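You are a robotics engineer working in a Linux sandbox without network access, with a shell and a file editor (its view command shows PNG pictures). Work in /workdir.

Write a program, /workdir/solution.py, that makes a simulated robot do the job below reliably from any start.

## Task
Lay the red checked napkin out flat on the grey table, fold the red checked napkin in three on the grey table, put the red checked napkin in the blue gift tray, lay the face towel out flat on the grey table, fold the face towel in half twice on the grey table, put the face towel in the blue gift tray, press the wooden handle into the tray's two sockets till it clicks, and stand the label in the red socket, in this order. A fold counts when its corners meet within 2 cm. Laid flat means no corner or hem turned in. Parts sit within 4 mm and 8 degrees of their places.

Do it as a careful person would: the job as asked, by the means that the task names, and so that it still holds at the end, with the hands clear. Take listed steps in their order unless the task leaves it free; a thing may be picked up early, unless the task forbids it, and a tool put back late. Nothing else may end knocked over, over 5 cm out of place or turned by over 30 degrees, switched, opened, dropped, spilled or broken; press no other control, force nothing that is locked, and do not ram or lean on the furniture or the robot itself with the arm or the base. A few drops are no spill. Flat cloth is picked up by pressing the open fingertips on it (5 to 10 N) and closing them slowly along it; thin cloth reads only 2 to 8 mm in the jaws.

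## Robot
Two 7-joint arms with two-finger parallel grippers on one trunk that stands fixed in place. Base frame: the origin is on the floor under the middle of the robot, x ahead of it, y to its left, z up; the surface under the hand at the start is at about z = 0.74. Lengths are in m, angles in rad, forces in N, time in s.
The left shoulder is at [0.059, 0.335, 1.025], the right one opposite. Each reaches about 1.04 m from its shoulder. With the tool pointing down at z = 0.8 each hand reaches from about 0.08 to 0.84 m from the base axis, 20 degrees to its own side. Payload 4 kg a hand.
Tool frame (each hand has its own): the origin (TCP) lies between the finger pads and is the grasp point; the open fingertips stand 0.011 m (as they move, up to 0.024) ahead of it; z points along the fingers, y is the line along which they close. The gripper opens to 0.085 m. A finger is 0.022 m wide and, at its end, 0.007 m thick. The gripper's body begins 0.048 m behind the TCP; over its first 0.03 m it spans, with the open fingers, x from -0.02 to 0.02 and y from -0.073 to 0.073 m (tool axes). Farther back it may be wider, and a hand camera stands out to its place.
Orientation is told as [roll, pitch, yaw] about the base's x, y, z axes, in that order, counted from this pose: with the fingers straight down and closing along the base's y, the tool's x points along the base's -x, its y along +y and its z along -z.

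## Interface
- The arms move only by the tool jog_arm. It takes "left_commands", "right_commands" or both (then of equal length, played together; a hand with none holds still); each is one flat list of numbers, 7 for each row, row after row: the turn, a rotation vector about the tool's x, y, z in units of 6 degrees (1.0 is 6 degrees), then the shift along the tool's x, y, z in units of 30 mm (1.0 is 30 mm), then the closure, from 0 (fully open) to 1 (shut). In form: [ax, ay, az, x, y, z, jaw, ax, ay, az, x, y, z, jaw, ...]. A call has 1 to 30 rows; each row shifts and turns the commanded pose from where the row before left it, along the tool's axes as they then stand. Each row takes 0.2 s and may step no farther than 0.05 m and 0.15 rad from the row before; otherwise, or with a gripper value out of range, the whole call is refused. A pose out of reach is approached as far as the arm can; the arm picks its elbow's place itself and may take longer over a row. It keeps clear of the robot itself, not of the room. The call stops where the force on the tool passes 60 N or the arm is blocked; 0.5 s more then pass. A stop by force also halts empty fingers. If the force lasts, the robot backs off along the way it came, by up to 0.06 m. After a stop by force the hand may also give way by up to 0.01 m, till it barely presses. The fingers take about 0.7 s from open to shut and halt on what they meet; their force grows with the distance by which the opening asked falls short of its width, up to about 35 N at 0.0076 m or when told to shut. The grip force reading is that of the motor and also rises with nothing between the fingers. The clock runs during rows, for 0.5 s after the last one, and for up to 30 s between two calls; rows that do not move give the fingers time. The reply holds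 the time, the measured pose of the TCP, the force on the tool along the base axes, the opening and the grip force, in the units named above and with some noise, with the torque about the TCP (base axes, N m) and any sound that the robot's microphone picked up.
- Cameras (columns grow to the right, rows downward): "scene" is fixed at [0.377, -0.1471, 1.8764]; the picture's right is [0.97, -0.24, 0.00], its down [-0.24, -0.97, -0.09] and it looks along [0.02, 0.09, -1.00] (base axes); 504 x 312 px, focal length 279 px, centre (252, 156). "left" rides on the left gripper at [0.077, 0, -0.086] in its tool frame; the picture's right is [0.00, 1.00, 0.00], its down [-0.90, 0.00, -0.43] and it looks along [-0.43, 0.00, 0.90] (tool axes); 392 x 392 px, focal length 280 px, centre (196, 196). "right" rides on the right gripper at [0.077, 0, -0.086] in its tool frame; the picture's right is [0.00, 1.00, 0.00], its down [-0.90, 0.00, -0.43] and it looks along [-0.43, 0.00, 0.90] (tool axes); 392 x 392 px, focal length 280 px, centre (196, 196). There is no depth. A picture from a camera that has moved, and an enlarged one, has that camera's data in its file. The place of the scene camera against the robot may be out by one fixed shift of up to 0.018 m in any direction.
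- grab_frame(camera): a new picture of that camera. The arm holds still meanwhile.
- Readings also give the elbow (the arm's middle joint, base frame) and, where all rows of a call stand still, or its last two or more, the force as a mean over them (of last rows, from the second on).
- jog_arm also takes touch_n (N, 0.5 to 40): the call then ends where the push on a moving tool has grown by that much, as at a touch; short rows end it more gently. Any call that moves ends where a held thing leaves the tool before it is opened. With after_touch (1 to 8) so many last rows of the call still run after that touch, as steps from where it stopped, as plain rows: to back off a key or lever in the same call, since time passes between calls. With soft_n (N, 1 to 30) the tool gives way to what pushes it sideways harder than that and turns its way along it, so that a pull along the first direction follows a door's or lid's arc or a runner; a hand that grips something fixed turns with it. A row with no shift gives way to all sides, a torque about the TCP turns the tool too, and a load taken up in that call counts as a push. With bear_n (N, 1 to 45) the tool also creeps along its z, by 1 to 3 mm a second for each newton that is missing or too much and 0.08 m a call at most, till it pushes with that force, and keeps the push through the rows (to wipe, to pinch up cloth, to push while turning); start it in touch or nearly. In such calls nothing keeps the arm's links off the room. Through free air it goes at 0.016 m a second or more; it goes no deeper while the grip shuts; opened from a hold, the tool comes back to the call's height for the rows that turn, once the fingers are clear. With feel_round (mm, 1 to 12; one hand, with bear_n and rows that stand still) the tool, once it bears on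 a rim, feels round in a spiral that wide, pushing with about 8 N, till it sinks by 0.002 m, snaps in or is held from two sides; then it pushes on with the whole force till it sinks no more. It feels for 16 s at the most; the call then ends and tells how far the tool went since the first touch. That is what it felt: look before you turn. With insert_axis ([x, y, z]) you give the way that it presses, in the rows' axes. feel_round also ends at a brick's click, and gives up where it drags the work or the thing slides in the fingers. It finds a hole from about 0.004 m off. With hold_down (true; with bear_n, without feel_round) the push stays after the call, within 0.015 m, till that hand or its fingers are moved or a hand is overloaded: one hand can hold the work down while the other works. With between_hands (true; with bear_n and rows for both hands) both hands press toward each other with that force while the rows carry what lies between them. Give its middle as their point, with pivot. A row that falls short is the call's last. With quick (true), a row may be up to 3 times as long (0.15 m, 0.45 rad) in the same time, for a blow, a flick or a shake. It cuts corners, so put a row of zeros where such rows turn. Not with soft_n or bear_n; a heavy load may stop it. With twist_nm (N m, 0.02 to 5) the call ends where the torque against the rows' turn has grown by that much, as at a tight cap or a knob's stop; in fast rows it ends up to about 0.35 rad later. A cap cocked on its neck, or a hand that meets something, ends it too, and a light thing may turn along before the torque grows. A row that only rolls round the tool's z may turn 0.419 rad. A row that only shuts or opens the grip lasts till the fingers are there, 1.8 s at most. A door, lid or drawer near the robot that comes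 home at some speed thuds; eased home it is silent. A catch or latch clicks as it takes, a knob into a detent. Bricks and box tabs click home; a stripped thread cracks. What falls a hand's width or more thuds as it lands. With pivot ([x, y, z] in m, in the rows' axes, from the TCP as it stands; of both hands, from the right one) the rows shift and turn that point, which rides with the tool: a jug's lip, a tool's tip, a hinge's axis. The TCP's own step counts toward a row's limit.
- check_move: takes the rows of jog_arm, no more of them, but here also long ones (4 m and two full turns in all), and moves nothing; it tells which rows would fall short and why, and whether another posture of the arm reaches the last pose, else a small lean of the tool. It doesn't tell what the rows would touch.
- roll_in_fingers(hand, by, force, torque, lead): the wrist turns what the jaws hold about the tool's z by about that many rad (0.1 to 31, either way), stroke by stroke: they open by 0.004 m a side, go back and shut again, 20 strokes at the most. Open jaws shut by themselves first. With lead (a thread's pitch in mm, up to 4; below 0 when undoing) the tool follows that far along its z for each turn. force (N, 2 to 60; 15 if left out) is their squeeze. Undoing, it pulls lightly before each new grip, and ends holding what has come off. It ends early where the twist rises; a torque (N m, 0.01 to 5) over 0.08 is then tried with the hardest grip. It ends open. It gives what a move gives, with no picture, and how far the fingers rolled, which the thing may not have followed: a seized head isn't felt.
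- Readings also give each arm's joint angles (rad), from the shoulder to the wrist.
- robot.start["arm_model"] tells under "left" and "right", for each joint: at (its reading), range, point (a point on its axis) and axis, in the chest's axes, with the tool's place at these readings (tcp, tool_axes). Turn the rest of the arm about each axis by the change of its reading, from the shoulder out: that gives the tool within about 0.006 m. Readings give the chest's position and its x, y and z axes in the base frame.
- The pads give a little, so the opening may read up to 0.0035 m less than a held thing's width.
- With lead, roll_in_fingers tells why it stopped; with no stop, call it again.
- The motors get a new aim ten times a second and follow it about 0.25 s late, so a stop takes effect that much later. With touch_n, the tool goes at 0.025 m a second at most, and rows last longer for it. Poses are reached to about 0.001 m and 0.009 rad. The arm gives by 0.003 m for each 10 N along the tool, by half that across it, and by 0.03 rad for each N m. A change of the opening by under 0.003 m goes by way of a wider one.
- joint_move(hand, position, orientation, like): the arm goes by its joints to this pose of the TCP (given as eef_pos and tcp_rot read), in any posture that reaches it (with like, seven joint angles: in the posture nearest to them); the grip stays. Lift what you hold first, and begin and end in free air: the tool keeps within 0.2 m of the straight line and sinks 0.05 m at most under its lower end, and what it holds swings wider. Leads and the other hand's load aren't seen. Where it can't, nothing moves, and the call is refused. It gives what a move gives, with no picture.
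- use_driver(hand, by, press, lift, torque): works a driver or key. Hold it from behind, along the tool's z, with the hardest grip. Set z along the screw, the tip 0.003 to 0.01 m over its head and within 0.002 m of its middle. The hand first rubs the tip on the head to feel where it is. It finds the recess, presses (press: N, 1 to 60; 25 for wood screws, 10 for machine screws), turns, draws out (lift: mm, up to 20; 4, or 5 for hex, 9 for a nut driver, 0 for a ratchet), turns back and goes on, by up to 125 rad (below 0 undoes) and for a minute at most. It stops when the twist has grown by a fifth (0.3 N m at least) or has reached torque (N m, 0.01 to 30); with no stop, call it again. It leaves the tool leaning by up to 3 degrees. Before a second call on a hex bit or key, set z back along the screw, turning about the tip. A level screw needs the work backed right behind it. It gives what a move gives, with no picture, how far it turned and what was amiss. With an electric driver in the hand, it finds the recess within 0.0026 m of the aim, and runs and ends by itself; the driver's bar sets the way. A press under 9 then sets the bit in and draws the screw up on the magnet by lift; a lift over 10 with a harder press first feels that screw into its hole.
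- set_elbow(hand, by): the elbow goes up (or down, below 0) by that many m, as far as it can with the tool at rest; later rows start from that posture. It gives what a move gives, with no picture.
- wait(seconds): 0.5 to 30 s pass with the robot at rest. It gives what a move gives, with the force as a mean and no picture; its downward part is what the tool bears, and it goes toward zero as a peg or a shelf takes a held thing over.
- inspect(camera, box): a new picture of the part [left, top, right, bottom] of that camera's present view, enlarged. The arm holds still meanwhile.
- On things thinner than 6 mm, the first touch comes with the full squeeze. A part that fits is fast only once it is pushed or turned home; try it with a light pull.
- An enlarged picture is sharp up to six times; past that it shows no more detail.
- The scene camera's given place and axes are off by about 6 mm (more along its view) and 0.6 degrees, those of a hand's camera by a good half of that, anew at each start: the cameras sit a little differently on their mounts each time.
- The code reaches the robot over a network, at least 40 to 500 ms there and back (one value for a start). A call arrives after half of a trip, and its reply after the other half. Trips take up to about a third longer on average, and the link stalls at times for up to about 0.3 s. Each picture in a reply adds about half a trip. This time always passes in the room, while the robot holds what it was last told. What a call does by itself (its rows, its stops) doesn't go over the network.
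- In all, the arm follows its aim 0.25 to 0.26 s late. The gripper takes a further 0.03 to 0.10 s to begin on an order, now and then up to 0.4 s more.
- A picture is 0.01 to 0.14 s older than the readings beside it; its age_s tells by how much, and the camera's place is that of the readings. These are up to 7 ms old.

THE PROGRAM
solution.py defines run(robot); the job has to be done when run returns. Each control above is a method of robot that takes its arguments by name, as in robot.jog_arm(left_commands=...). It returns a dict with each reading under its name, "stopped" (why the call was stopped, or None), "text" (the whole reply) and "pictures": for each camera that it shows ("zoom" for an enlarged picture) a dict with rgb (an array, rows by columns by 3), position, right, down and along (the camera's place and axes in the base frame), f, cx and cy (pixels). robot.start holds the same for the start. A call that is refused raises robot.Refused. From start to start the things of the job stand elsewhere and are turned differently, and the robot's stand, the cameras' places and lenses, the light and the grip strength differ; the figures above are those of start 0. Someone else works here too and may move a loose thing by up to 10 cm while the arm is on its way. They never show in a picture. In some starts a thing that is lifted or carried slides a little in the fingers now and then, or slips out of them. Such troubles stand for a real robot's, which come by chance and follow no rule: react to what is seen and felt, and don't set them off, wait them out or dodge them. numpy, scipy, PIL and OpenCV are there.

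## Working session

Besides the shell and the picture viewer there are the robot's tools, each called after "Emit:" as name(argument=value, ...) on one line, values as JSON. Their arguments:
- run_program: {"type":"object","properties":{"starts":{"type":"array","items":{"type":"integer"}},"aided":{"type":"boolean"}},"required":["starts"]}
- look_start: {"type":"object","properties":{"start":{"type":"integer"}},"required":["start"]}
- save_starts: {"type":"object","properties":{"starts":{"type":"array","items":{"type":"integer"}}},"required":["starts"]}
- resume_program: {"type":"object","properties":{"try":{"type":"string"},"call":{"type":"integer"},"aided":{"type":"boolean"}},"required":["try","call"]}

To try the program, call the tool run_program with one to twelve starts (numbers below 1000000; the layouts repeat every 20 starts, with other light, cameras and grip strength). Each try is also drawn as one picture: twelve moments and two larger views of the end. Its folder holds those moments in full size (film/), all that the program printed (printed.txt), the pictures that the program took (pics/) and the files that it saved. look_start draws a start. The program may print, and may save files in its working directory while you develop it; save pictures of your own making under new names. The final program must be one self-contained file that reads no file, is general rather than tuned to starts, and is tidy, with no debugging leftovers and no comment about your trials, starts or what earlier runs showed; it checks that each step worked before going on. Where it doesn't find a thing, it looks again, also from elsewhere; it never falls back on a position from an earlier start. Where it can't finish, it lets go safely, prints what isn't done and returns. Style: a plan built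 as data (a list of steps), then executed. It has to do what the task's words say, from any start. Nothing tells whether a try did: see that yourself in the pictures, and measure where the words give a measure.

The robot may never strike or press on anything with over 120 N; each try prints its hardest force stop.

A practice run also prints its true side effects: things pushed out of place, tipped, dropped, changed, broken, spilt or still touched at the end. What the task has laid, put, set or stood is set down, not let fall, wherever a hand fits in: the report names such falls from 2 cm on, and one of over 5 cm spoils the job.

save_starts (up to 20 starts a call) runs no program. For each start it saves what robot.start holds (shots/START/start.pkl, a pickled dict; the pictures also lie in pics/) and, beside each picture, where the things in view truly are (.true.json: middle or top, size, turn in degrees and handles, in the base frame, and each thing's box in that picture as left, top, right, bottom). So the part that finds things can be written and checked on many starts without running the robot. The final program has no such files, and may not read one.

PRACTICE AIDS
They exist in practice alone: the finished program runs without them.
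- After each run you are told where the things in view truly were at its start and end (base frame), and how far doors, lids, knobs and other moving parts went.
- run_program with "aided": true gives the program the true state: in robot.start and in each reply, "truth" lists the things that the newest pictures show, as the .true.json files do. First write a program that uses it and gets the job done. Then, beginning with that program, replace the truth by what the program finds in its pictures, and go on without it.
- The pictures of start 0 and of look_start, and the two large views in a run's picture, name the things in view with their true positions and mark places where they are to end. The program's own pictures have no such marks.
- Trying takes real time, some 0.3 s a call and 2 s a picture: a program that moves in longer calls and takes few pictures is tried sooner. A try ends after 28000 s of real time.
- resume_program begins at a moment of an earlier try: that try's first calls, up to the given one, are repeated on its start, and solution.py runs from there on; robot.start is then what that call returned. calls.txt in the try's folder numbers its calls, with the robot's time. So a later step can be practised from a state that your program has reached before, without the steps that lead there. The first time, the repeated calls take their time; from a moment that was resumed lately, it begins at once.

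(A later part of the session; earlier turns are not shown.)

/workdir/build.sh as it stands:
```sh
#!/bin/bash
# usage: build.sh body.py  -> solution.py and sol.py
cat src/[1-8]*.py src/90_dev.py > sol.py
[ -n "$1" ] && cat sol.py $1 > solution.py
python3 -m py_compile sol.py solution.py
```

```bash
cd /workdir; cat src/58_parts.py src/59_fallen.py
```

```text
# ------------------------------------------------------ the handle and the label

# A part's own frame is that of the tool which holds it by its head: x runs across it, y through it and z toward its tips.
Part = namedtuple("Part", "name seat length tips radius colour socket_colour depth forces marks holds")
Mark = namedtuple("Mark", "colour points weight")     # where a colour shows on a part or, with a weight below zero, does not
Held = namedtuple("Held", "point axes")       # the middle between a part's tips and its axes, in the tool frame


def patch(xs, zs):
    return np.array([(x, 0, z) for x in xs for z in zs])


def arches(*offsets):
    """Lines that run along the handle, this far outside its middle line."""
    turns, legs = np.linspace(0, np.pi, 17), np.linspace(0.088, 0.134, 4)
    return np.vstack([line for d in offsets for line in (
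        np.c_[(HANDLE_SPAN / 2 + d) * np.cos(turns), 0 * turns, 0.074 - (0.076 + d) * np.sin(turns)],
        patch([HANDLE_SPAN / 2 + d, -HANDLE_SPAN / 2 - d], legs))])


STICK = np.linspace(0.028, 0.075, 10)
HANDLE = Part("wooden handle", HANDLE_SEAT, 0.138, (-HANDLE_SPAN / 2, HANDLE_SPAN / 2), 0.006, is_dark_wood, is_wood, 0.03, (20, 30, 40),
              marks=[Mark(is_dark_wood, arches(-0.004, 0.004), 1), Mark(is_dark_wood, arches(-0.011, 0.011), -0.7)],
              holds=[(0.1105, 0.1, 0), (-0.1105, 0.1, 0), (0.078, 0.02, 0.97), (-0.078, 0.02, -0.97), (0, -0.002, QUARTER)])
LABEL = Part("label", LABEL_SEAT, 0.078, (0.0,), 0.0025, is_stick, is_red, 0.022, (4,),
             marks=[Mark(is_card, patch(np.linspace(-0.022, 0.022, 6), np.linspace(-0.009, 0.018, 4)), 0.5),
                    Mark(is_card, np.r_[patch([-0.031, 0.031], [-0.007, 0.005, 0.017]), patch([-0.02, -0.01, 0.01, 0.02], [-0.018, 0.027])], -0.45),
                    Mark(is_stick, patch([0], STICK), 0.5), Mark(is_stick, patch([-0.007, 0.007], STICK), -0.45)],
             holds=[(0, 0.048, 0)])
FOOT_Z = 0.748                                # of a part that stands in the holder
DOWN = np.array([0.0, 0.0, -1.0])


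def showing(view, colour):
    """Which pixels have this colour."""
    tones = tones_of(view.rgb)
    red, yellow, _ = np.moveaxis(tones - grey_of(tones[view.free > 0]), -1, 0)
    return (colour(red, yellow) & (view.free > 0)).astype(np.uint8)


def shaft_in(view, tip, colour):
    """For the shaft that ends near this point: the normal of the plane through it and the camera, and the ray to its end."""
    mask = cv2.morphologyEx(showing(view, colour), cv2.MORPH_OPEN, np.ones((5, 5))) > 0
    end, above = view.project([tip, tip - 0.02 * DOWN])
    scale, down = np.linalg.norm(end - above) / 0.02, unit(end - above)
    near = np.linalg.norm(np.moveaxis(np.indices(mask.shape)[::-1], 0, -1) - above, axis=-1) < 0.025 * scale
    pixels = np.argwhere(largest(mask, near))[:, ::-1]
    for _ in range(2):
        along, across = pixels @ down, pixels @ left_of(down)
        last = along.max(initial=0)
        shaft = (along < last - 0.009 * scale) & (along > last - 0.032 * scale)
        if shaft.sum() < 200 or np.std(across[shaft]) > 0.009 * scale:
            return None
        slope, offset = np.polyfit(along[shaft], across[shaft], 1)
        end, down = last * down + (offset + slope * last) * left_of(down), unit(down + slope * left_of(down))
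    return unit(np.cross(view.ray(end), view.ray(end - 50 * down))), unit(view.ray(end))


def pose_in(views, part, chance):
    """The part's axes and origin that agree best with these views, and how well they do, from 0 to 1."""
    layers = {colour: [cv2.GaussianBlur(showing(view, colour).astype(np.float32), (0, 0), 1.5) for view in views]
              for colour in {mark.colour for mark in part.marks}}

    def shown(colour, points):
        pixels = [view.project(points).astype(np.float32) for view in views]
        return np.array([cv2.remap(layer, at[..., 0], at[..., 1], cv2.INTER_LINEAR) for layer, at in zip(layers[colour], pixels)])

    colour, body, _ = part.marks[0]
    spots, centre = np.argwhere(layers[colour][0] > 0.5)[:, ::-1], body.mean(0)
    if len(spots) == 0:
        return np.eye(3), np.zeros(3), 0.0
    levels = TABLE_Z + 0.004 + 0.16 * chance.random((30000, 1)) ** 2
    seeds = np.c_[views[0].on_level(chance.choice(spots, len(levels)), levels), levels]
    seeds = seeds[chance.choice(np.argsort(-shown(colour, seeds[:, None]).sum(0)[:, 0] - chance.random(len(seeds)))[:6000], len(seeds))]
    turns = Rotation.from_euler("ZXZ", np.c_[chance.uniform(0, 2 * np.pi, len(seeds)), QUARTER * (1 + chance.uniform(-0.7, 1, len(seeds)) ** 3),
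                                             chance.normal(0, 0.06, len(seeds))])
    middles = seeds - turns.apply(chance.choice(body, len(seeds)) - centre)
    for scatter in 0.87 ** np.arange(26):
        placed = [middles[:, None] + (mark.points - centre) @ turns.inv().as_matrix() for mark in part.marks]
        lift = np.zeros((len(middles), 1, 3))
        lift[..., 2] = np.maximum(TABLE_Z + 0.003 - np.hstack(placed[::2])[..., 2].min(1, keepdims=True), 0)
        scores = sum(mark.weight * shown(mark.colour, points + lift).mean((0, 2)) for mark, points in zip(part.marks, placed))
        middles += lift[:, 0]
        best = np.argsort(middles[:, 2] - scores)[:500]
        found = turns[best[0]].as_matrix(), middles[best[0]] - turns[best[0]].apply(centre), float(scores[best[0]])
        jolts = chance.normal(0, scatter, (4000, 6)) * (np.arange(4000) >= 500)[:, None]
        turns, middles = Rotation.from_rotvec(0.1 * jolts[:, :3]) * turns[np.tile(best, 8)], middles[np.tile(best, 8)] + 0.007 * jolts[:, 3:]
    return found


Hold = namedtuple("Hold", "hand pose inner offer")    # inner: the tool's axes and place in the part's frame; None for its head
PINCH_GAP = 0.034


class PartWork:
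    """Carries one part, and brings it back into the right hand if it has fallen."""

    hand = "right"

    def __init__(self, things, part):
        self.things, self.worker, self.arms, self.part = things, things.worker, things.arms, part
        self.loose = False                    # whether it has left the holder and is not yet fast
        self.at = LOOKOUTS[0]                 # where to look first

    def move(self, path, hand=hand, **options):
        reply = self.arms.move({hand: path}, **options)
        self.at = self.arms.aim[hand][:2]
        if self.arms.opening(hand) < 0.002:
            raise StepFailed("the %s slipped out of the fingers" % self.part.name)
        return reply

    def shut_on_head(self, p):
        """Moves the open hand on to this pose, shuts it and tells whether it has the part's head."""
        arms, hand = self.arms, self.hand
        arms.move({hand: p}, speed=0.025, touch_n=4)
        if not arms.arrived(hand, p):
            return False
        arms.hold({hand: np.r_[0.03, 0.02, 0.014, 0, 0, 0]}, 6); state(arms, 'gripped', [hand])
        return 0.002 < arms.opening(hand) < 0.009

    def pose_near(self, place, border):
        """The part's pose, as told by three views of this place."""
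        worker, views = self.worker, []
        hand = "left" if place[1] > 0.04 else "right"
        for offset in ((0, -0.09), (0, 0.09), (0.1, 0)):
            worker.go({hand: worker.over(hand, np.clip(place, (0.34, -0.55), (0.74, 0.38)) + offset, 1.08)}, worker.spare_fingers())
            views.append(worker.close_up(hand, np.r_[place, TABLE_Z + 0.03], border))
        found = pose_in(views, self.part, worker.chance)
        log('#pose', _N[0], found[2], found[1], 'down', found[0][:, 2], 'normal', found[0][:, 1])
        return found

    def locate(self):
        """The part's axes and origin: looked for where it fell, or else all over the table, and then from close by."""
        self.worker.relax()
        for place in [self.at] + LOOKOUTS:
            axes, origin, agreement = self.pose_near(np.array(place), 0.3)
            if agreement > 0.3:
                middle = origin + axes[:, 2] * self.part.length / 2
                axes, origin, agreement = self.pose_near(middle[:2], 1.05 * self.part.length)
                if agreement > 0.5:
                    self.at = middle[:2]
                    return axes * ([-1, -1, 1] if axes[2, 1] > 0 else 1), origin
        raise StepFailed("the %s is nowhere to be seen" % self.part.name)

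    def takeover(self):
        """The pose in which the right hand takes the part's head from the left hand."""
        return pose((0.45, self.worker.lane - 0.02), 0.9, -np.pi, 0, -0.78)

    def holds(self, axes, origin):
        """Yields the ways to take hold: by the head, or by a pinch from above its face, which the left hand may offer to the right."""
        def placed(hand, inner, axes, origin):
            return pose_of(axes @ inner[0], origin + axes @ inner[1], SIDE[hand] * 2.4)

        takeover, reach = self.takeover(), self.arms.reach["left"]
        for flip in (1, -1):
            yield Hold(self.hand, pose_of(axes * [flip, flip, 1], origin, -2.4), None, None)
            for hand, (x, z, angle) in itertools.product(HANDS, self.part.holds):
                along = flip * np.array([np.sin(angle), 0, np.cos(angle)])
                inner = np.column_stack([along, np.cross([0, 1, 0], along), [0, 1, 0]]), np.array([x, -0.021, z])
                offer = placed(hand, inner, axes_of(takeover), takeover[:3])
                apt = (hand == "left" and self.at[1] > self.worker.lane - 0.1 and angle == 0 and reach.can_wind(offer)
                       and reach.shortfall(offer) <= 0 and hands_apart(offer, takeover, PINCH_GAP) > -0.02)
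                yield Hold(hand, placed(hand, inner, axes, origin), inner, offer if apt else None)

    def best_hold(self):
        """Finds the part, and the hold that is within reach, clear of other things and soonest leads to the right hand."""
        tray, holder = self.things.find_tray(), self.things.find_holder()
        neighbour = (Block(holder.at(LABEL_SEAT), 0, 0.05, 0.05, FOOT_Z + LABEL.length + 0.012) if self.part is HANDLE else
                     Block(tray.middle, tray.angle, 0.01, HANDLE_SPAN + 0.014, HANDLE_TOP + 0.016))
        options = []
        for hold in self.holds(*self.locate()):
            p, reach = hold.pose, self.arms.reach[hold.hand]
            lean, room = np.arccos(axes_of(p)[:, 2] @ DOWN), clearance(p, PINCH_GAP, [neighbour, *self.worker.blocks.values()])
            if lean < 0.9 and reach.can_wind(p) and reach.shortfall(p) < 0.025:
                cost = lean + 0.6 * (hold.offer is None) + 20 * max(reach.shortfall(p), 0) + 80 * max(0.008 - room, 0) + 0.05 * abs(p[3])
                options.append((cost + 0.1 * self.worker.chance.normal(), hold))
        if not options:
            raise StepFailed("no hand can reach the " + self.part.name)
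        hold = min(options, key=lambda o: o[0])[1]
        log('#hold', hold.hand, hold.pose, hold.inner and hold.inner[1], hold.offer, min(o[0] for o in options), len(options))
        return hold

    def lift_by(self, hold):
        """Takes this hold and lifts the part; tells whether it came along."""
        arms, hand, p = self.arms, hold.hand, hold.pose
        if self.worker.go({hand: [np.r_[drawn_back(p, 0.06)[:2], 1.04, p[3:]], drawn_back(p, 0.06), drawn_back(p, 0.03)]}, {hand: PINCH_GAP}):
            if hold.inner is None:
                taken = self.shut_on_head(p)
            else:
                if arms.move({hand: drawn_back(p, -0.004)}, speed=0.012, touch_n=2)["stopped"]:
                    arms.move({hand: drawn_back(arms.aim[hand], 0.0012)})
                state(arms, 'touch', [hand])
                arms.hold({hand: np.r_[0.026, 0.018, 0.012, 0.006, 0, 0]}, 6); state(arms, 'pinched', [hand])
                taken = abs(arms.opening(hand) - 2 * self.part.radius) < 0.003
            if taken:
                self.move(shifted(arms.aim[hand], dz=0.03), hand, speed=0.04)
                self.move(shifted(arms.aim[hand], dz=0.07), hand, speed=0.1); state(arms, 'lifted', [hand])
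                return True
            arms.hold({hand: PINCH_GAP})
        arms.move({hand: shifted(arms.aim[hand], dz=0.15)})
        return False

    def lay_down(self, hold):
        """Lays the pinched part flat in the lane, with its head toward the robot as far as the wrist allows."""
        arms, hand = self.arms, hold.hand
        poses = []
        for way in (0, -0.6, 0.6, -1.2):
            axes = np.column_stack([np.r_[heading(way - QUARTER), 0], DOWN, np.r_[heading(way), 0]])
            origin = np.r_[0.44, self.worker.lane, TABLE_Z + 0.003] - axes[:, 2] * self.part.length / 2
            poses.append(pose_of(axes @ hold.inner[0], origin + axes @ hold.inner[1], SIDE[hand] * 2.4))
        p, here = next(filter(arms.reach[hand].can_wind, poses), poses[0]), arms.aim[hand]
        high = max(here[2], HANDLE_TOP + 0.05 if self.part is LABEL and here[1] < self.worker.lane - 0.15 else 0.88)
        self.move([np.r_[here[:2], high, here[3:]], np.r_[p[:2], high, p[3:]], shifted(p, dz=0.03)], hand, speed=0.12)
        self.move(shifted(p, dz=-0.003), hand, speed=0.015, touch_n=2); state(arms, 'laid', [hand])
        arms.hold({hand: PINCH_GAP})
        arms.move({hand: shifted(arms.aim[hand], dz=0.15)})

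    def make_ready(self):
        """Moves the fallen part until the left hand can offer it, and tells that hold; None if the right hand has it by the head."""
        for _ in range(6):
            hold = self.best_hold()
            if hold.offer is not None:
                return hold
            if self.lift_by(hold):
                if hold.inner is None:
                    return None
                self.lay_down(hold)
        raise StepFailed("the %s is not to be picked up again" % self.part.name)

    def hand_over(self, hold):
        """The left hand picks the part up and raises its head, and the right hand takes it from there."""
        arms, takeover = self.arms, self.takeover()
        if not self.lift_by(hold):
            raise StepFailed("the %s is not to be picked up again" % self.part.name)
        self.move([shifted(hold.offer, dz=0.04), hold.offer], "left", speed=0.1, spin=0.5)
        arms.move({self.hand: [drawn_back(takeover, 0.15), drawn_back(takeover, 0.04)]}, {self.hand: 0.05}); state(arms, 'offer')
        if V.get('film'): self.worker.picture('right')
        if not self.shut_on_head(takeover):
            arms.hold({self.hand: 0.05})
            arms.move({self.hand: drawn_back(arms.aim[self.hand], 0.15)})
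            arms.move({self.hand: self.worker.parked(self.hand)})
            self.lay_down(hold)
            raise StepFailed("the %s does not pass from hand to hand" % self.part.name)
        arms.hold({"left": PINCH_GAP})
        arms.move({"left": [drawn_back(hold.offer, 0.06), shifted(drawn_back(hold.offer, 0.15), dy=0.15)]})
        arms.move({"left": self.worker.parked("left")}, {"left": FULL_OPENING})
        self.move(pose(takeover[:2], FOOT_Z + self.part.length + 0.05, -QUARTER), speed=0.1, spin=0.5)
```

```bash
cd /workdir; cat src/60_fitting.py src/70_plan.py
```

```text
FEELS = [np.zeros(2)] + [r * heading(QUARTER + k * np.pi + turn) for r in (0.0017, 0.0033) for turn in (0, 1.05, -1.05) for k in (0, 1)]


class Fitting(PartWork):
    """Takes one part out of the holder and sets it into the tray's sockets."""

    def socket_near(self, place, yaw):
        """The middle of the socket's hole, seen from right above it."""
        worker, target = self.worker, np.r_[place, SOCKET_TOP]
        past_part = np.r_[0.05 * heading(yaw + QUARTER), 0.05] * self.arms.holding(self.hand)
        for height in (0.22, 0.26, 0.3):
            worker.go({self.hand: shifted(camera_at(target + [0, 0, height], target, yaw), *past_part)}, worker.spare_fingers())
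            m = Map(worker.close_up(self.hand, target, 0.025), SOCKET_TOP, *np.column_stack([target[:2] - 0.026, target[:2] + 0.026]))
            face = largest(opened(self.part.socket_colour(m.red, m.yellow) & m.seen, 0.001))
            if face.sum() > 100:
                hole = largest(opened(hull_of(face) & (m.light < np.percentile(m.light[face], 70) - 0.55), 0.001))
                log('socket', face.sum(), hole.sum(), m.place(np.argwhere(hole).mean(0)), m.place(np.argwhere(hull_of(face)).mean(0)), place)
                if 15 < hole.sum() < 170:
                    return m.place(np.argwhere(hole).mean(0))
                target[:2] = m.place(np.argwhere(face).mean(0))
        raise StepFailed("the socket for the %s is not to be seen" % self.part.name)

    def sockets(self):
        """The places of the part's sockets, and the yaw in which it goes into them."""
        tray = self.things.find_tray()
        yaw = nearest_turn(tray.angle + QUARTER, -QUARTER, np.pi)
        if len(self.part.tips) == 1:
            return [self.socket_near(tray.at(RED_SOCKET), yaw)], yaw
        a, b = (self.socket_near(tray.at(0, across), 0.0) for across in self.part.tips)
        return [a, b], nearest_turn(bearing(a - b), yaw, np.pi)

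    def take(self):
        """Grips the part in the holder with the tool upright and draws it straight up."""
        arms, hand = self.arms, self.hand
        for _ in range(3):
            holder = self.things.find_holder()
            p = pose(holder.at(self.part.seat), FOOT_Z + self.part.length, nearest_turn(holder.angle, -QUARTER, np.pi))
            if self.worker.go({hand: [np.r_[p[:2], 1.02, p[3:]], shifted(p, dz=0.04)]}, {hand: 0.04}):
                arms.move({hand: p}, speed=0.025, touch_n=4)
                if self.shut_on_head(p):
                    self.things.loaded, self.loose = False, True
                    self.move(shifted(p, dz=0.035), speed=0.04); state(arms, 'lifted', [hand])
                    return self.move(shifted(p, dz=0.07))
            arms.hold({hand: 0.04})
            arms.move({hand: shifted(arms.aim[hand], dz=0.12)})
        raise StepFailed("the %s is not to be had from the holder" % self.part.name)

    def gauge(self):
        """Holds the part low over the bare table, where the other hand's camera measures how it sits in the fingers.

        If its tips do not show, it is taken to sit as it was gripped."""
        arms, hand, part, lane = self.arms, self.hand, self.part, self.worker.lane
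        p = pose((0.44, lane + 0.03), TABLE_Z + 0.033 + part.length, -QUARTER)
        self.move([np.r_[p[:2], arms.aim[hand][2], p[3:]], p], speed=0.12)
        tool = arms.measured(hand)
        tips = tool[:3] + np.array([(x, 0, part.length) for x in part.tips]) @ axes_of(tool).T
        sights = [[] for _ in tips]
        for x in (0.28, 0.6, 0.22, 0.54):
            eye = np.array([x, lane + 0.27, 1.0])
            arms.move({other(hand): camera_at(eye, tips.mean(0), 0.0)})
            for tip, found in zip(tips, sights):
                view = self.worker.close_up(other(hand), tip - 0.012 * DOWN, 0.035)
                shaft = shaft_in(view, tip, part.colour)
                if shaft:
                    found.append((view.eye, *shaft))
            if all(len(found) > 1 and np.ptp([eye[0] for eye, _, _ in found]) > 0.2 for found in sights):
                break
        else:
            log('#ungauged')
            return Held(np.array([0, 0, part.length]), np.eye(3))
        ends, ways = [], []
        for found in sights:
            eyes, normals, rays = np.moveaxis(found, 1, 0)
            planes = np.vstack([normals, 0.05 * np.cross(normals, rays)])
            through = np.vstack([eyes, eyes + [part.radius * unit(ray * [1, 1, 0]) for ray in rays]])
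            ends.append((np.linalg.lstsq(planes, (planes * through).sum(1), rcond=None)[0] - tool[:3]) @ axes_of(tool))
            ways.append(np.linalg.svd(normals)[2][-1] @ axes_of(tool))
        point = np.mean(ends, axis=0)
        log('gauge', np.array(ends) * 1000, np.array(ways))
        if len(ends) == 2:
            along = unit(ends[1] - ends[0])
            down = unit(point - along * (point @ along))
        else:
            down = ways[0] * np.sign(ways[0][2])
            along = unit(np.cross([0, 1, 0], down))
        return Held(point, np.column_stack([along, np.cross(down, along), down]))

    def depth(self, held):
        """How far the tips are below the sockets' tops."""
        tool = self.arms.measured(self.hand)
        return SOCKET_TOP - (tool[:3] + axes_of(tool) @ held.point)[2]

    def rise(self, held):
        self.move(shifted(self.arms.aim[self.hand], dz=self.depth(held) + 0.045), speed=0.06)

    def feel_in(self, held, middle, yaw):
        """Feels for the sockets with light touches round their place; tells whether the tips went in."""
        arms, hand = self.arms, self.hand
        axes = axes_of(pose(middle, 0, yaw)) @ held.axes.T
        p = pose_of(axes, np.r_[middle, SOCKET_TOP + 0.009] - axes @ held.point, yaw)
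        self.rise(held)
        high = arms.aim[hand][2]
        self.move([np.r_[p[0], arms.aim[hand][1], high, p[3:]], np.r_[p[:2], high, p[3:]], p], speed=0.12)
        for offset in FEELS:
            for _ in range(2):
                self.move(arms.aim[hand] + np.clip(shifted(p, *offset) - arms.measured(hand), -0.015, 0.015))
            log('miss', (arms.measured(hand)[:3] + axes_of(arms.measured(hand)) @ held.point - [*middle, SOCKET_TOP]) * 1000, nearest_turn(arms.measured(hand)[3] - p[3], 0))
            self.move(shifted(arms.aim[hand], dz=-0.016 - self.part.depth), speed=0.015, touch_n=3)
            log('depth', self.depth(held), arms.force(hand))
            if self.depth(held) > 0.006:
                return bool(arms.reading["stopped"])
        return False

    def press_home(self, held, clicks):
        """Presses the part in, harder and with a new grip for as long as no click is heard; tells whether it is home."""
        arms, hand = self.arms, self.hand
        for count, force in enumerate(self.part.forces):
            if count:
                arms.hold({hand: 0.016})
                arms.hold({hand: 0}, 3)
            arms.hold({hand: 0}, 8, bear_n=force)
            log('pressed', force, self.depth(held), arms.force(hand))
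            if arms.clicks > clicks:
                return True
        return self.depth(held) > self.part.depth - 0.005

    def is_seen_in(self, socket):
        """Whether the part's straight shaft is seen to stand in this socket."""
        worker, target = self.worker, np.r_[socket, SOCKET_TOP]
        outward = unit(socket - self.things.tray.middle)
        for turn in (0.6, -0.6, 1.2, -1.2):
            eye = target + np.r_[0.12 * heading(bearing(outward) + turn), 0.26]
            if eye[0] > 0.25 and worker.go({self.hand: camera_at(eye, target, -QUARTER)}, worker.spare_fingers()):
                view = worker.close_up(self.hand, target - 0.012 * DOWN, 0.035)
                shaft = shaft_in(view, target, self.part.colour)
                log('seen in', turn, shaft and (np.linalg.norm(np.cross(shaft[1], target - view.eye)), shaft[0][2]))
                if shaft and np.linalg.norm(np.cross(shaft[1], target - view.eye)) < 0.009 and abs(shaft[0][2]) < 0.14:
                    return True
        return False

    def fit(self):
        arms, hand = self.arms, self.hand
        for _ in range(6):
            hold = self.make_ready() if self.loose and not arms.holding(hand) else None
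            sockets, yaw = self.sockets()
            if hold:
                self.hand_over(hold)
            elif not self.loose:
                self.take()
            held, clicks = self.gauge(), arms.clicks
            if self.feel_in(held, np.mean(sockets, axis=0), yaw):
                home = self.press_home(held, clicks)
                arms.hold({hand: 0.035})
                arms.move({hand: shifted(arms.aim[hand], dz=0.13)})
                self.loose = self.part is LABEL       # pulling at a handle that sticks would lift the tray
                if home and (self.part is HANDLE or self.is_seen_in(*sockets)):
                    return
                break
            self.rise(held)
        raise StepFailed("the %s does not go home" % self.part.name)


# ------------------------------------------------------------------ the plan

# After a failure the job goes on `back` steps earlier; a `tidy` step is also taken when the job is given up.
Step = namedtuple("Step", "name action tries back tidy", defaults=(2, 0, False))


def plan_for(worker):
    things = Things(worker)
    napkin, towel = Folding(things, NAPKIN), Folding(things, TOWEL)
    return [
        Step("bring the arms into their easy posture", worker.get_ready, 4),
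        Step("calibrate the left camera", lambda: worker.calibrate("left"), 3),
        Step("calibrate the right camera", lambda: worker.calibrate("right"), 3),
        Step("survey the table", things.survey),
        Step("slide the holder out of the way", lambda: things.holder_to(HOLDER_AWAY)),
        Step("lay the red checked napkin out flat", napkin.spread),
        Step("fold the red checked napkin in three", napkin.fold_in_three, 8, 1),
        Step("put the red checked napkin in the tray", napkin.strip_into_tray, 6, 2),
        Step("lay the face towel out flat", towel.spread),
        Step("fold the face towel in half", lambda: towel.fold_in_half(FIRST_FOLD), 8, 1),
        Step("fold the face towel in half again", lambda: towel.fold_in_half(SECOND_FOLD), 8, 2),
        Step("put the face towel in the tray", towel.square_into_tray, 5, 3),
        Step("slide the holder within reach", lambda: things.holder_to(HOLDER_AT_HAND)),
        Step("press the wooden handle into the tray's sockets", Fitting(things, HANDLE).fit, 8),
        Step("stand the label in the red socket", Fitting(things, LABEL).fit, 8),
        Step("slide the holder back to its place", things.holder_back, tidy=True),
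        Step("slide the mats back to their places", things.mats_back, tidy=True),
        Step("take the hands clear", worker.withdraw, tidy=True),
    ]


def attempt(worker, step):
    """Takes the step and tells whether it worked; if not, the hands end up empty and clear."""
    try:
        log('#step', round(worker.arms.reading['time']), step.name)
        step.action()
        return True
    except (StepFailed, worker.robot.Refused) as trouble:
        print("Could not %s: %s." % (step.name, trouble))
        log('#failed', trouble)
        worker.let_go()
        return False


def run(robot):
    worker = Worker(robot)
    plan, position, failures = plan_for(worker), 0, Counter()
    plan = adjusted(worker, plan)
    while position < len(plan):
        step = plan[position]
        if attempt(worker, step):
            position += 1
            continue
        failures[step] += 1
        if failures[step] >= step.tries or worker.arms.reading["time"] > V['limit']:
            undone = [step] + [s for s in plan[position + 1:] if not (s.tidy and attempt(worker, s))]
            print("Not done: %s." % "; ".join(s.name for s in undone))
            return
        position -= step.back
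    log('#end', worker.arms.reading['time'])
```

```bash
cd /workdir; ./build.sh body_drop.py; cat src/90_dev.py
```

```text
# ---- development helpers
import pickle, time
_T0 = time.time()
def log(*a):
    with open('log.txt', 'a') as f:
        print('%5.0f' % (time.time() - _T0), *[np.round(x, 4).tolist() if isinstance(x, (np.ndarray, float)) else x for x in a], file=f)
def state(A, tag='', hands=HANDS):
    r = A.reading
    for h in hands:
        e = A.measured(h) - A.aim[h]
        log(tag, h, 't', r['time'], 'p', np.round(A.measured(h), 3), 'err', np.round(e * 1000, 1), 'F', r[h + '_ft_force'], 'open', r[h + '_opening'], 'q', np.round(r[h + '_joint angles'], 1), (r['stopped'] or '')[:40], ' '.join(l[:200] for l in r['text'].split('\n') if 'out of reach' in l and l.startswith(h)))
def truth(r, name):
    t = r.get('truth') or []
    if isinstance(t, dict): t = t['things']
    return [x for x in t if x['name'] == name]
def snap(A, cam, name=None, box=None):
    r = A.note(A.robot.grab_frame(camera=cam) if box is None else A.robot.inspect(camera=cam, box=box))
    p = r['pictures'][cam if box is None else 'zoom']
    if name: pickle.dump((p, {k: v for k, v in r.items() if k != 'pictures'}), open(name + '.pkl', 'wb'))
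    return p
LAYOUTS={0: [0.485, 0.245, 1.071, 0.433, -0.154, 1.101], 1: [0.44, 0.134, 1.06, 0.422, -0.183, 1.065], 2: [0.439, 0.138, 1.091, 0.48, -0.256, 1.003], 3: [0.517, 0.169, 1.043, 0.438, -0.141, 1.051], 4: [0.485, 0.246, 1.078, 0.5, -0.212, 1.016], 5: [0.437, 0.143, 1.089, 0.508, -0.193, 1.023], 6: [0.439, 0.137, 1.061, 0.417, -0.194, 1.072], 7: [0.407, 0.213, 1.084, 0.509, -0.19, 1.044], 8: [0.486, 0.243, 1.037, 0.498, -0.218, 1.026], 9: [0.51, 0.185, 1.012, 0.409, -0.21, 1.083], 10: [0.43, 0.163, 1.068, 0.429, -0.166, 1.098], 11: [0.498, 0.218, 1.06, 0.481, -0.253, 1.054], 12: [0.499, 0.214, 0.995, 0.478, -0.259, 1.062], 13: [0.411, 0.207, 1.095, 0.478, -0.259, 1.012], 14: [0.482, 0.252, 0.995, 0.49, -0.236, 1.042], 15: [0.509, 0.19, 1.032, 0.477, -0.261, 1.008], 16: [0.483, 0.25, 1.05, 0.416, -0.195, 1.099], 17: [0.518, 0.164, 1.019, 0.42, -0.187, 1.096], 18: [0.505, 0.201, 1.028, 0.506, -0.198, 1.006], 19: [0.419, 0.189, 1.071, 0.429, -0.167, 1.071]}
def which(robot):
    v=np.array(robot.start['left_eef_pos']+robot.start['right_eef_pos'])
    return min(LAYOUTS,key=lambda i:np.linalg.norm(v-LAYOUTS[i]))
_N = [0]
def keep_view(view, reading):
    _N[0] += 1
    import copy
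    v = dict(view.__dict__); v['rgb'] = v['rgb'].astype(np.uint8)
    pickle.dump((v, {k: x for k, x in reading.items() if k != 'pictures'}), open('v%03d.pkl' % _N[0], 'wb'))
def load_view(f):
    v, r = pickle.load(open(f, 'rb')); o = View.__new__(View); o.__dict__.update(v); o.rgb = o.rgb.astype(np.float32); return o, r
def draw(o, extra=(), name=None):
    m = o.map; im = np.clip(m.rgb, 0, 255).astype(np.uint8).copy()
    c = lambda p: tuple(int(round(v)) for v in m.cell(p)[::-1])
    for p in o.ring[::4]: cv2.circle(im, c(p), 0, (0, 0, 0))
    for k in o.corners:
        col = (0, 160, 0) if k.squareness > 0.5 else (255, 0, 255)
        if k.squareness > 0.3:
            for r in k.runs: cv2.line(im, c(k.at), c(r[-1]), (0, 0, 255), 1)
        cv2.circle(im, c(k.at), 4, col, 1); cv2.putText(im, '%d' % (k.squareness * 100), c(k.at - k.inward * 0.014 + [0.004, -0.008]), 0, 0.4, col, 1)
    for p in extra: cv2.circle(im, c(p), 3, (0, 255, 255), -1)
    if name: cv2.imwrite('%s_%03d.png' % (name, _N[0]), im[..., ::-1])
    return im

def cached_calibration(W):
    import os
    C = pickle.load(open('/workdir/calib.pkl', 'rb')) if os.path.exists('/workdir/calib.pkl') else {}
    for k, (p, e) in C.items():
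        if np.allclose(p, W.robot.start['pictures']['scene']['position'], atol=2e-4):
            W.mount = dict(left=e[0], right=e[1]); log('cached', k); return
    for h in HANDS: W.calibrate(h)
def guarded(f):
    def run(robot):
        try: f(robot)
        except Exception:
            import traceback; t = traceback.format_exc(); log(t); print('CRASH', t.strip().split('\n')[-1][:100])
    return run
def variant():
    import fcntl, json
    with open('/workdir/queue.txt', 'r+') as f:
        fcntl.flock(f, fcntl.LOCK_EX); ls = f.read().strip().split('\n'); f.seek(0); f.truncate(); f.write('\n'.join(ls[1:] or ls))
    v = eval('dict(%s)' % ls[0]); log('variant', v); V.update(v); return v
def resumed(robot, k):
    log('keys', list(robot.start))
    s0 = pickle.load(open('/workdir/shots/%d/start.pkl' % (k % 20), 'rb'))
    for key in s0:
        if key not in robot.start: robot.start[key] = s0[key]
    W = Worker(robot); e = pickle.load(open('/workdir/calib.pkl', 'rb'))[k][1]; W.mount = dict(left=e[0], right=e[1])
    W.blocks = {'t': Block((0.492, -0.415), 0, 0.37, 0.246, 0.797), 'h': Block((0.76, -0.11), QUARTER, 0.313, 0.05, 0.89)}
    return W

def true_corners(F,o=None,tag='true'):
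    t=truth(F.arms.reading,F.cloth.name)
    if not t: return
    C=np.array(t[0]['corners']); out=[]
    if o is not None and o.area>0.8*F.cloth.side**2:
        for p in C:
            e=min(o.edges(),key=lambda e:np.linalg.norm(e.ends[0]-p[:2])); d=p[:2]-e.ends[0]
            out.append('(%.0f %.0f z%.0f)'%(d@e.way*1e3,d@e.inward*1e3,p[2]*1e3-740))
    elif o is not None and F.layers>1:
        e=[o.edge(w) for w in (AHEAD,-AHEAD,LEFT,-LEFT)]
        for p in C: out.append('(%s z%.0f)'%(' '.join('%.0f'%((p[:2]-k.middle)@k.inward*1e3) for k in e),p[2]*1e3-740))
    log(tag,*out,C.tolist(),'top',t[0]['top_z'])
def set_blocks(W,r):
    for t in r['truth']['things'] if isinstance(r['truth'],dict) else r['truth']:
        if t['name'] in ('trimmings holder','tray handle','label','gift tray','woven caddy'):
            W.blocks[t['name']]=Block(t['centre'],np.radians(t['yaw']),t['size'][0],t['size'][1],t['foot_top_z'][1])
def push_holder(W):
    A=W.arms
    H=truth(W.robot.start,'trimmings holder')[0]; c=np.array(H['centre'][:2]); a=np.radians(H['yaw'])+QUARTER
    goal=np.array([0.765,-0.11])
    at=lambda c,a,back,z=0.747: fingertips_at(c-heading(a)*(0.031+back),z,a,-0.5,0,FULL_OPENING)
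    W.go({'right':[at(c,a,0.02,0.98),at(c,a,0.02)]})
    goal[1]=c[1]+np.clip(goal[1]-c[1],-0.3*(goal[0]-c[0]),0.3*(goal[0]-c[0]))
    A.move({'right':[at(c,a,0),at(goal,0,0)]},speed=0.06,spin=0.2); state(A,'pushed',['right'])
    A.move({'right':[at(goal,0,0.03),at(goal,0,0.08,0.95)]})
    W.blocks['woven caddy']=Block((0.84,0.39),QUARTER,0.22,0.12,0.85); set_blocks(W,W.robot.start)
    W.blocks['trimmings holder']=Block(goal,QUARTER,0.313,0.05,0.765); W.blocks['tray handle']=Block(goal,QUARTER,0.313,0.014,0.892); W.blocks.pop('label')
def compare(T,name,b):
    ts=truth(T.arms.reading,name)
    if b is None or not ts: return log('cmp',name,b and b.middle,'no truth')
    t=min(ts,key=lambda t:np.linalg.norm(t['centre'][:2]-b.middle)); c=b.at(-0.0075) if name=='gift tray' else b.middle
    log('cmp',name,b.middle,round(np.degrees(b.angle),1),'err',np.round((c-t['centre'][:2])*1000,1),round(np.degrees(nearest_turn(b.angle-np.radians(t['yaw']),0,QUARTER)),1),round(b.length,3),round(b.width,3))
def oblique(F,xy,outward,hand,yaw,tag,r=0.05,z=0.75,d=0.22,h=0.2):
    W=F.worker; t=np.r_[xy,z]
    W.go({hand:camera_at(t+np.r_[unit(outward)*d,h],t,yaw)},{hand:FULL_OPENING})
    W.close_up(hand,t,r); log('#'+tag,_N[0])
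def record(F):
    o=F.outline; log('#top',_N[0])
    if not V.get('record'): return
    if F.parts==(2,2) and F.base==TABLE_Z:
        oblique(F,min(o.edge(-LEFT).ends,key=lambda p:p[0]),-LEFT-0.5*AHEAD,'right',-0.3,'stack',0.04)
    elif F.parts==(2,2):
        oblique(F,max(o.edge(-AHEAD).ends,key=lambda p:p[1]),-AHEAD+0.3*LEFT,'right',-1.57,'stack',0.04,0.76,d=0.15,h=0.22)
    elif F.parts==(3,1) and F.base==TABLE_Z:
        for s in (1,-1): oblique(F,o.edge(s*LEFT).middle,s*LEFT,'left' if s>0 else 'right',0.5*s,'end',0.06,d=0.22 if s>0 else 0.17,h=0.2)
    elif F.parts==(3,1):
        for s in (1,-1): oblique(F,o.edge(s*AHEAD).middle,s*AHEAD+0.3*LEFT,'right',-1.57,'end',0.06,0.75,d=0.1,h=0.26)
```

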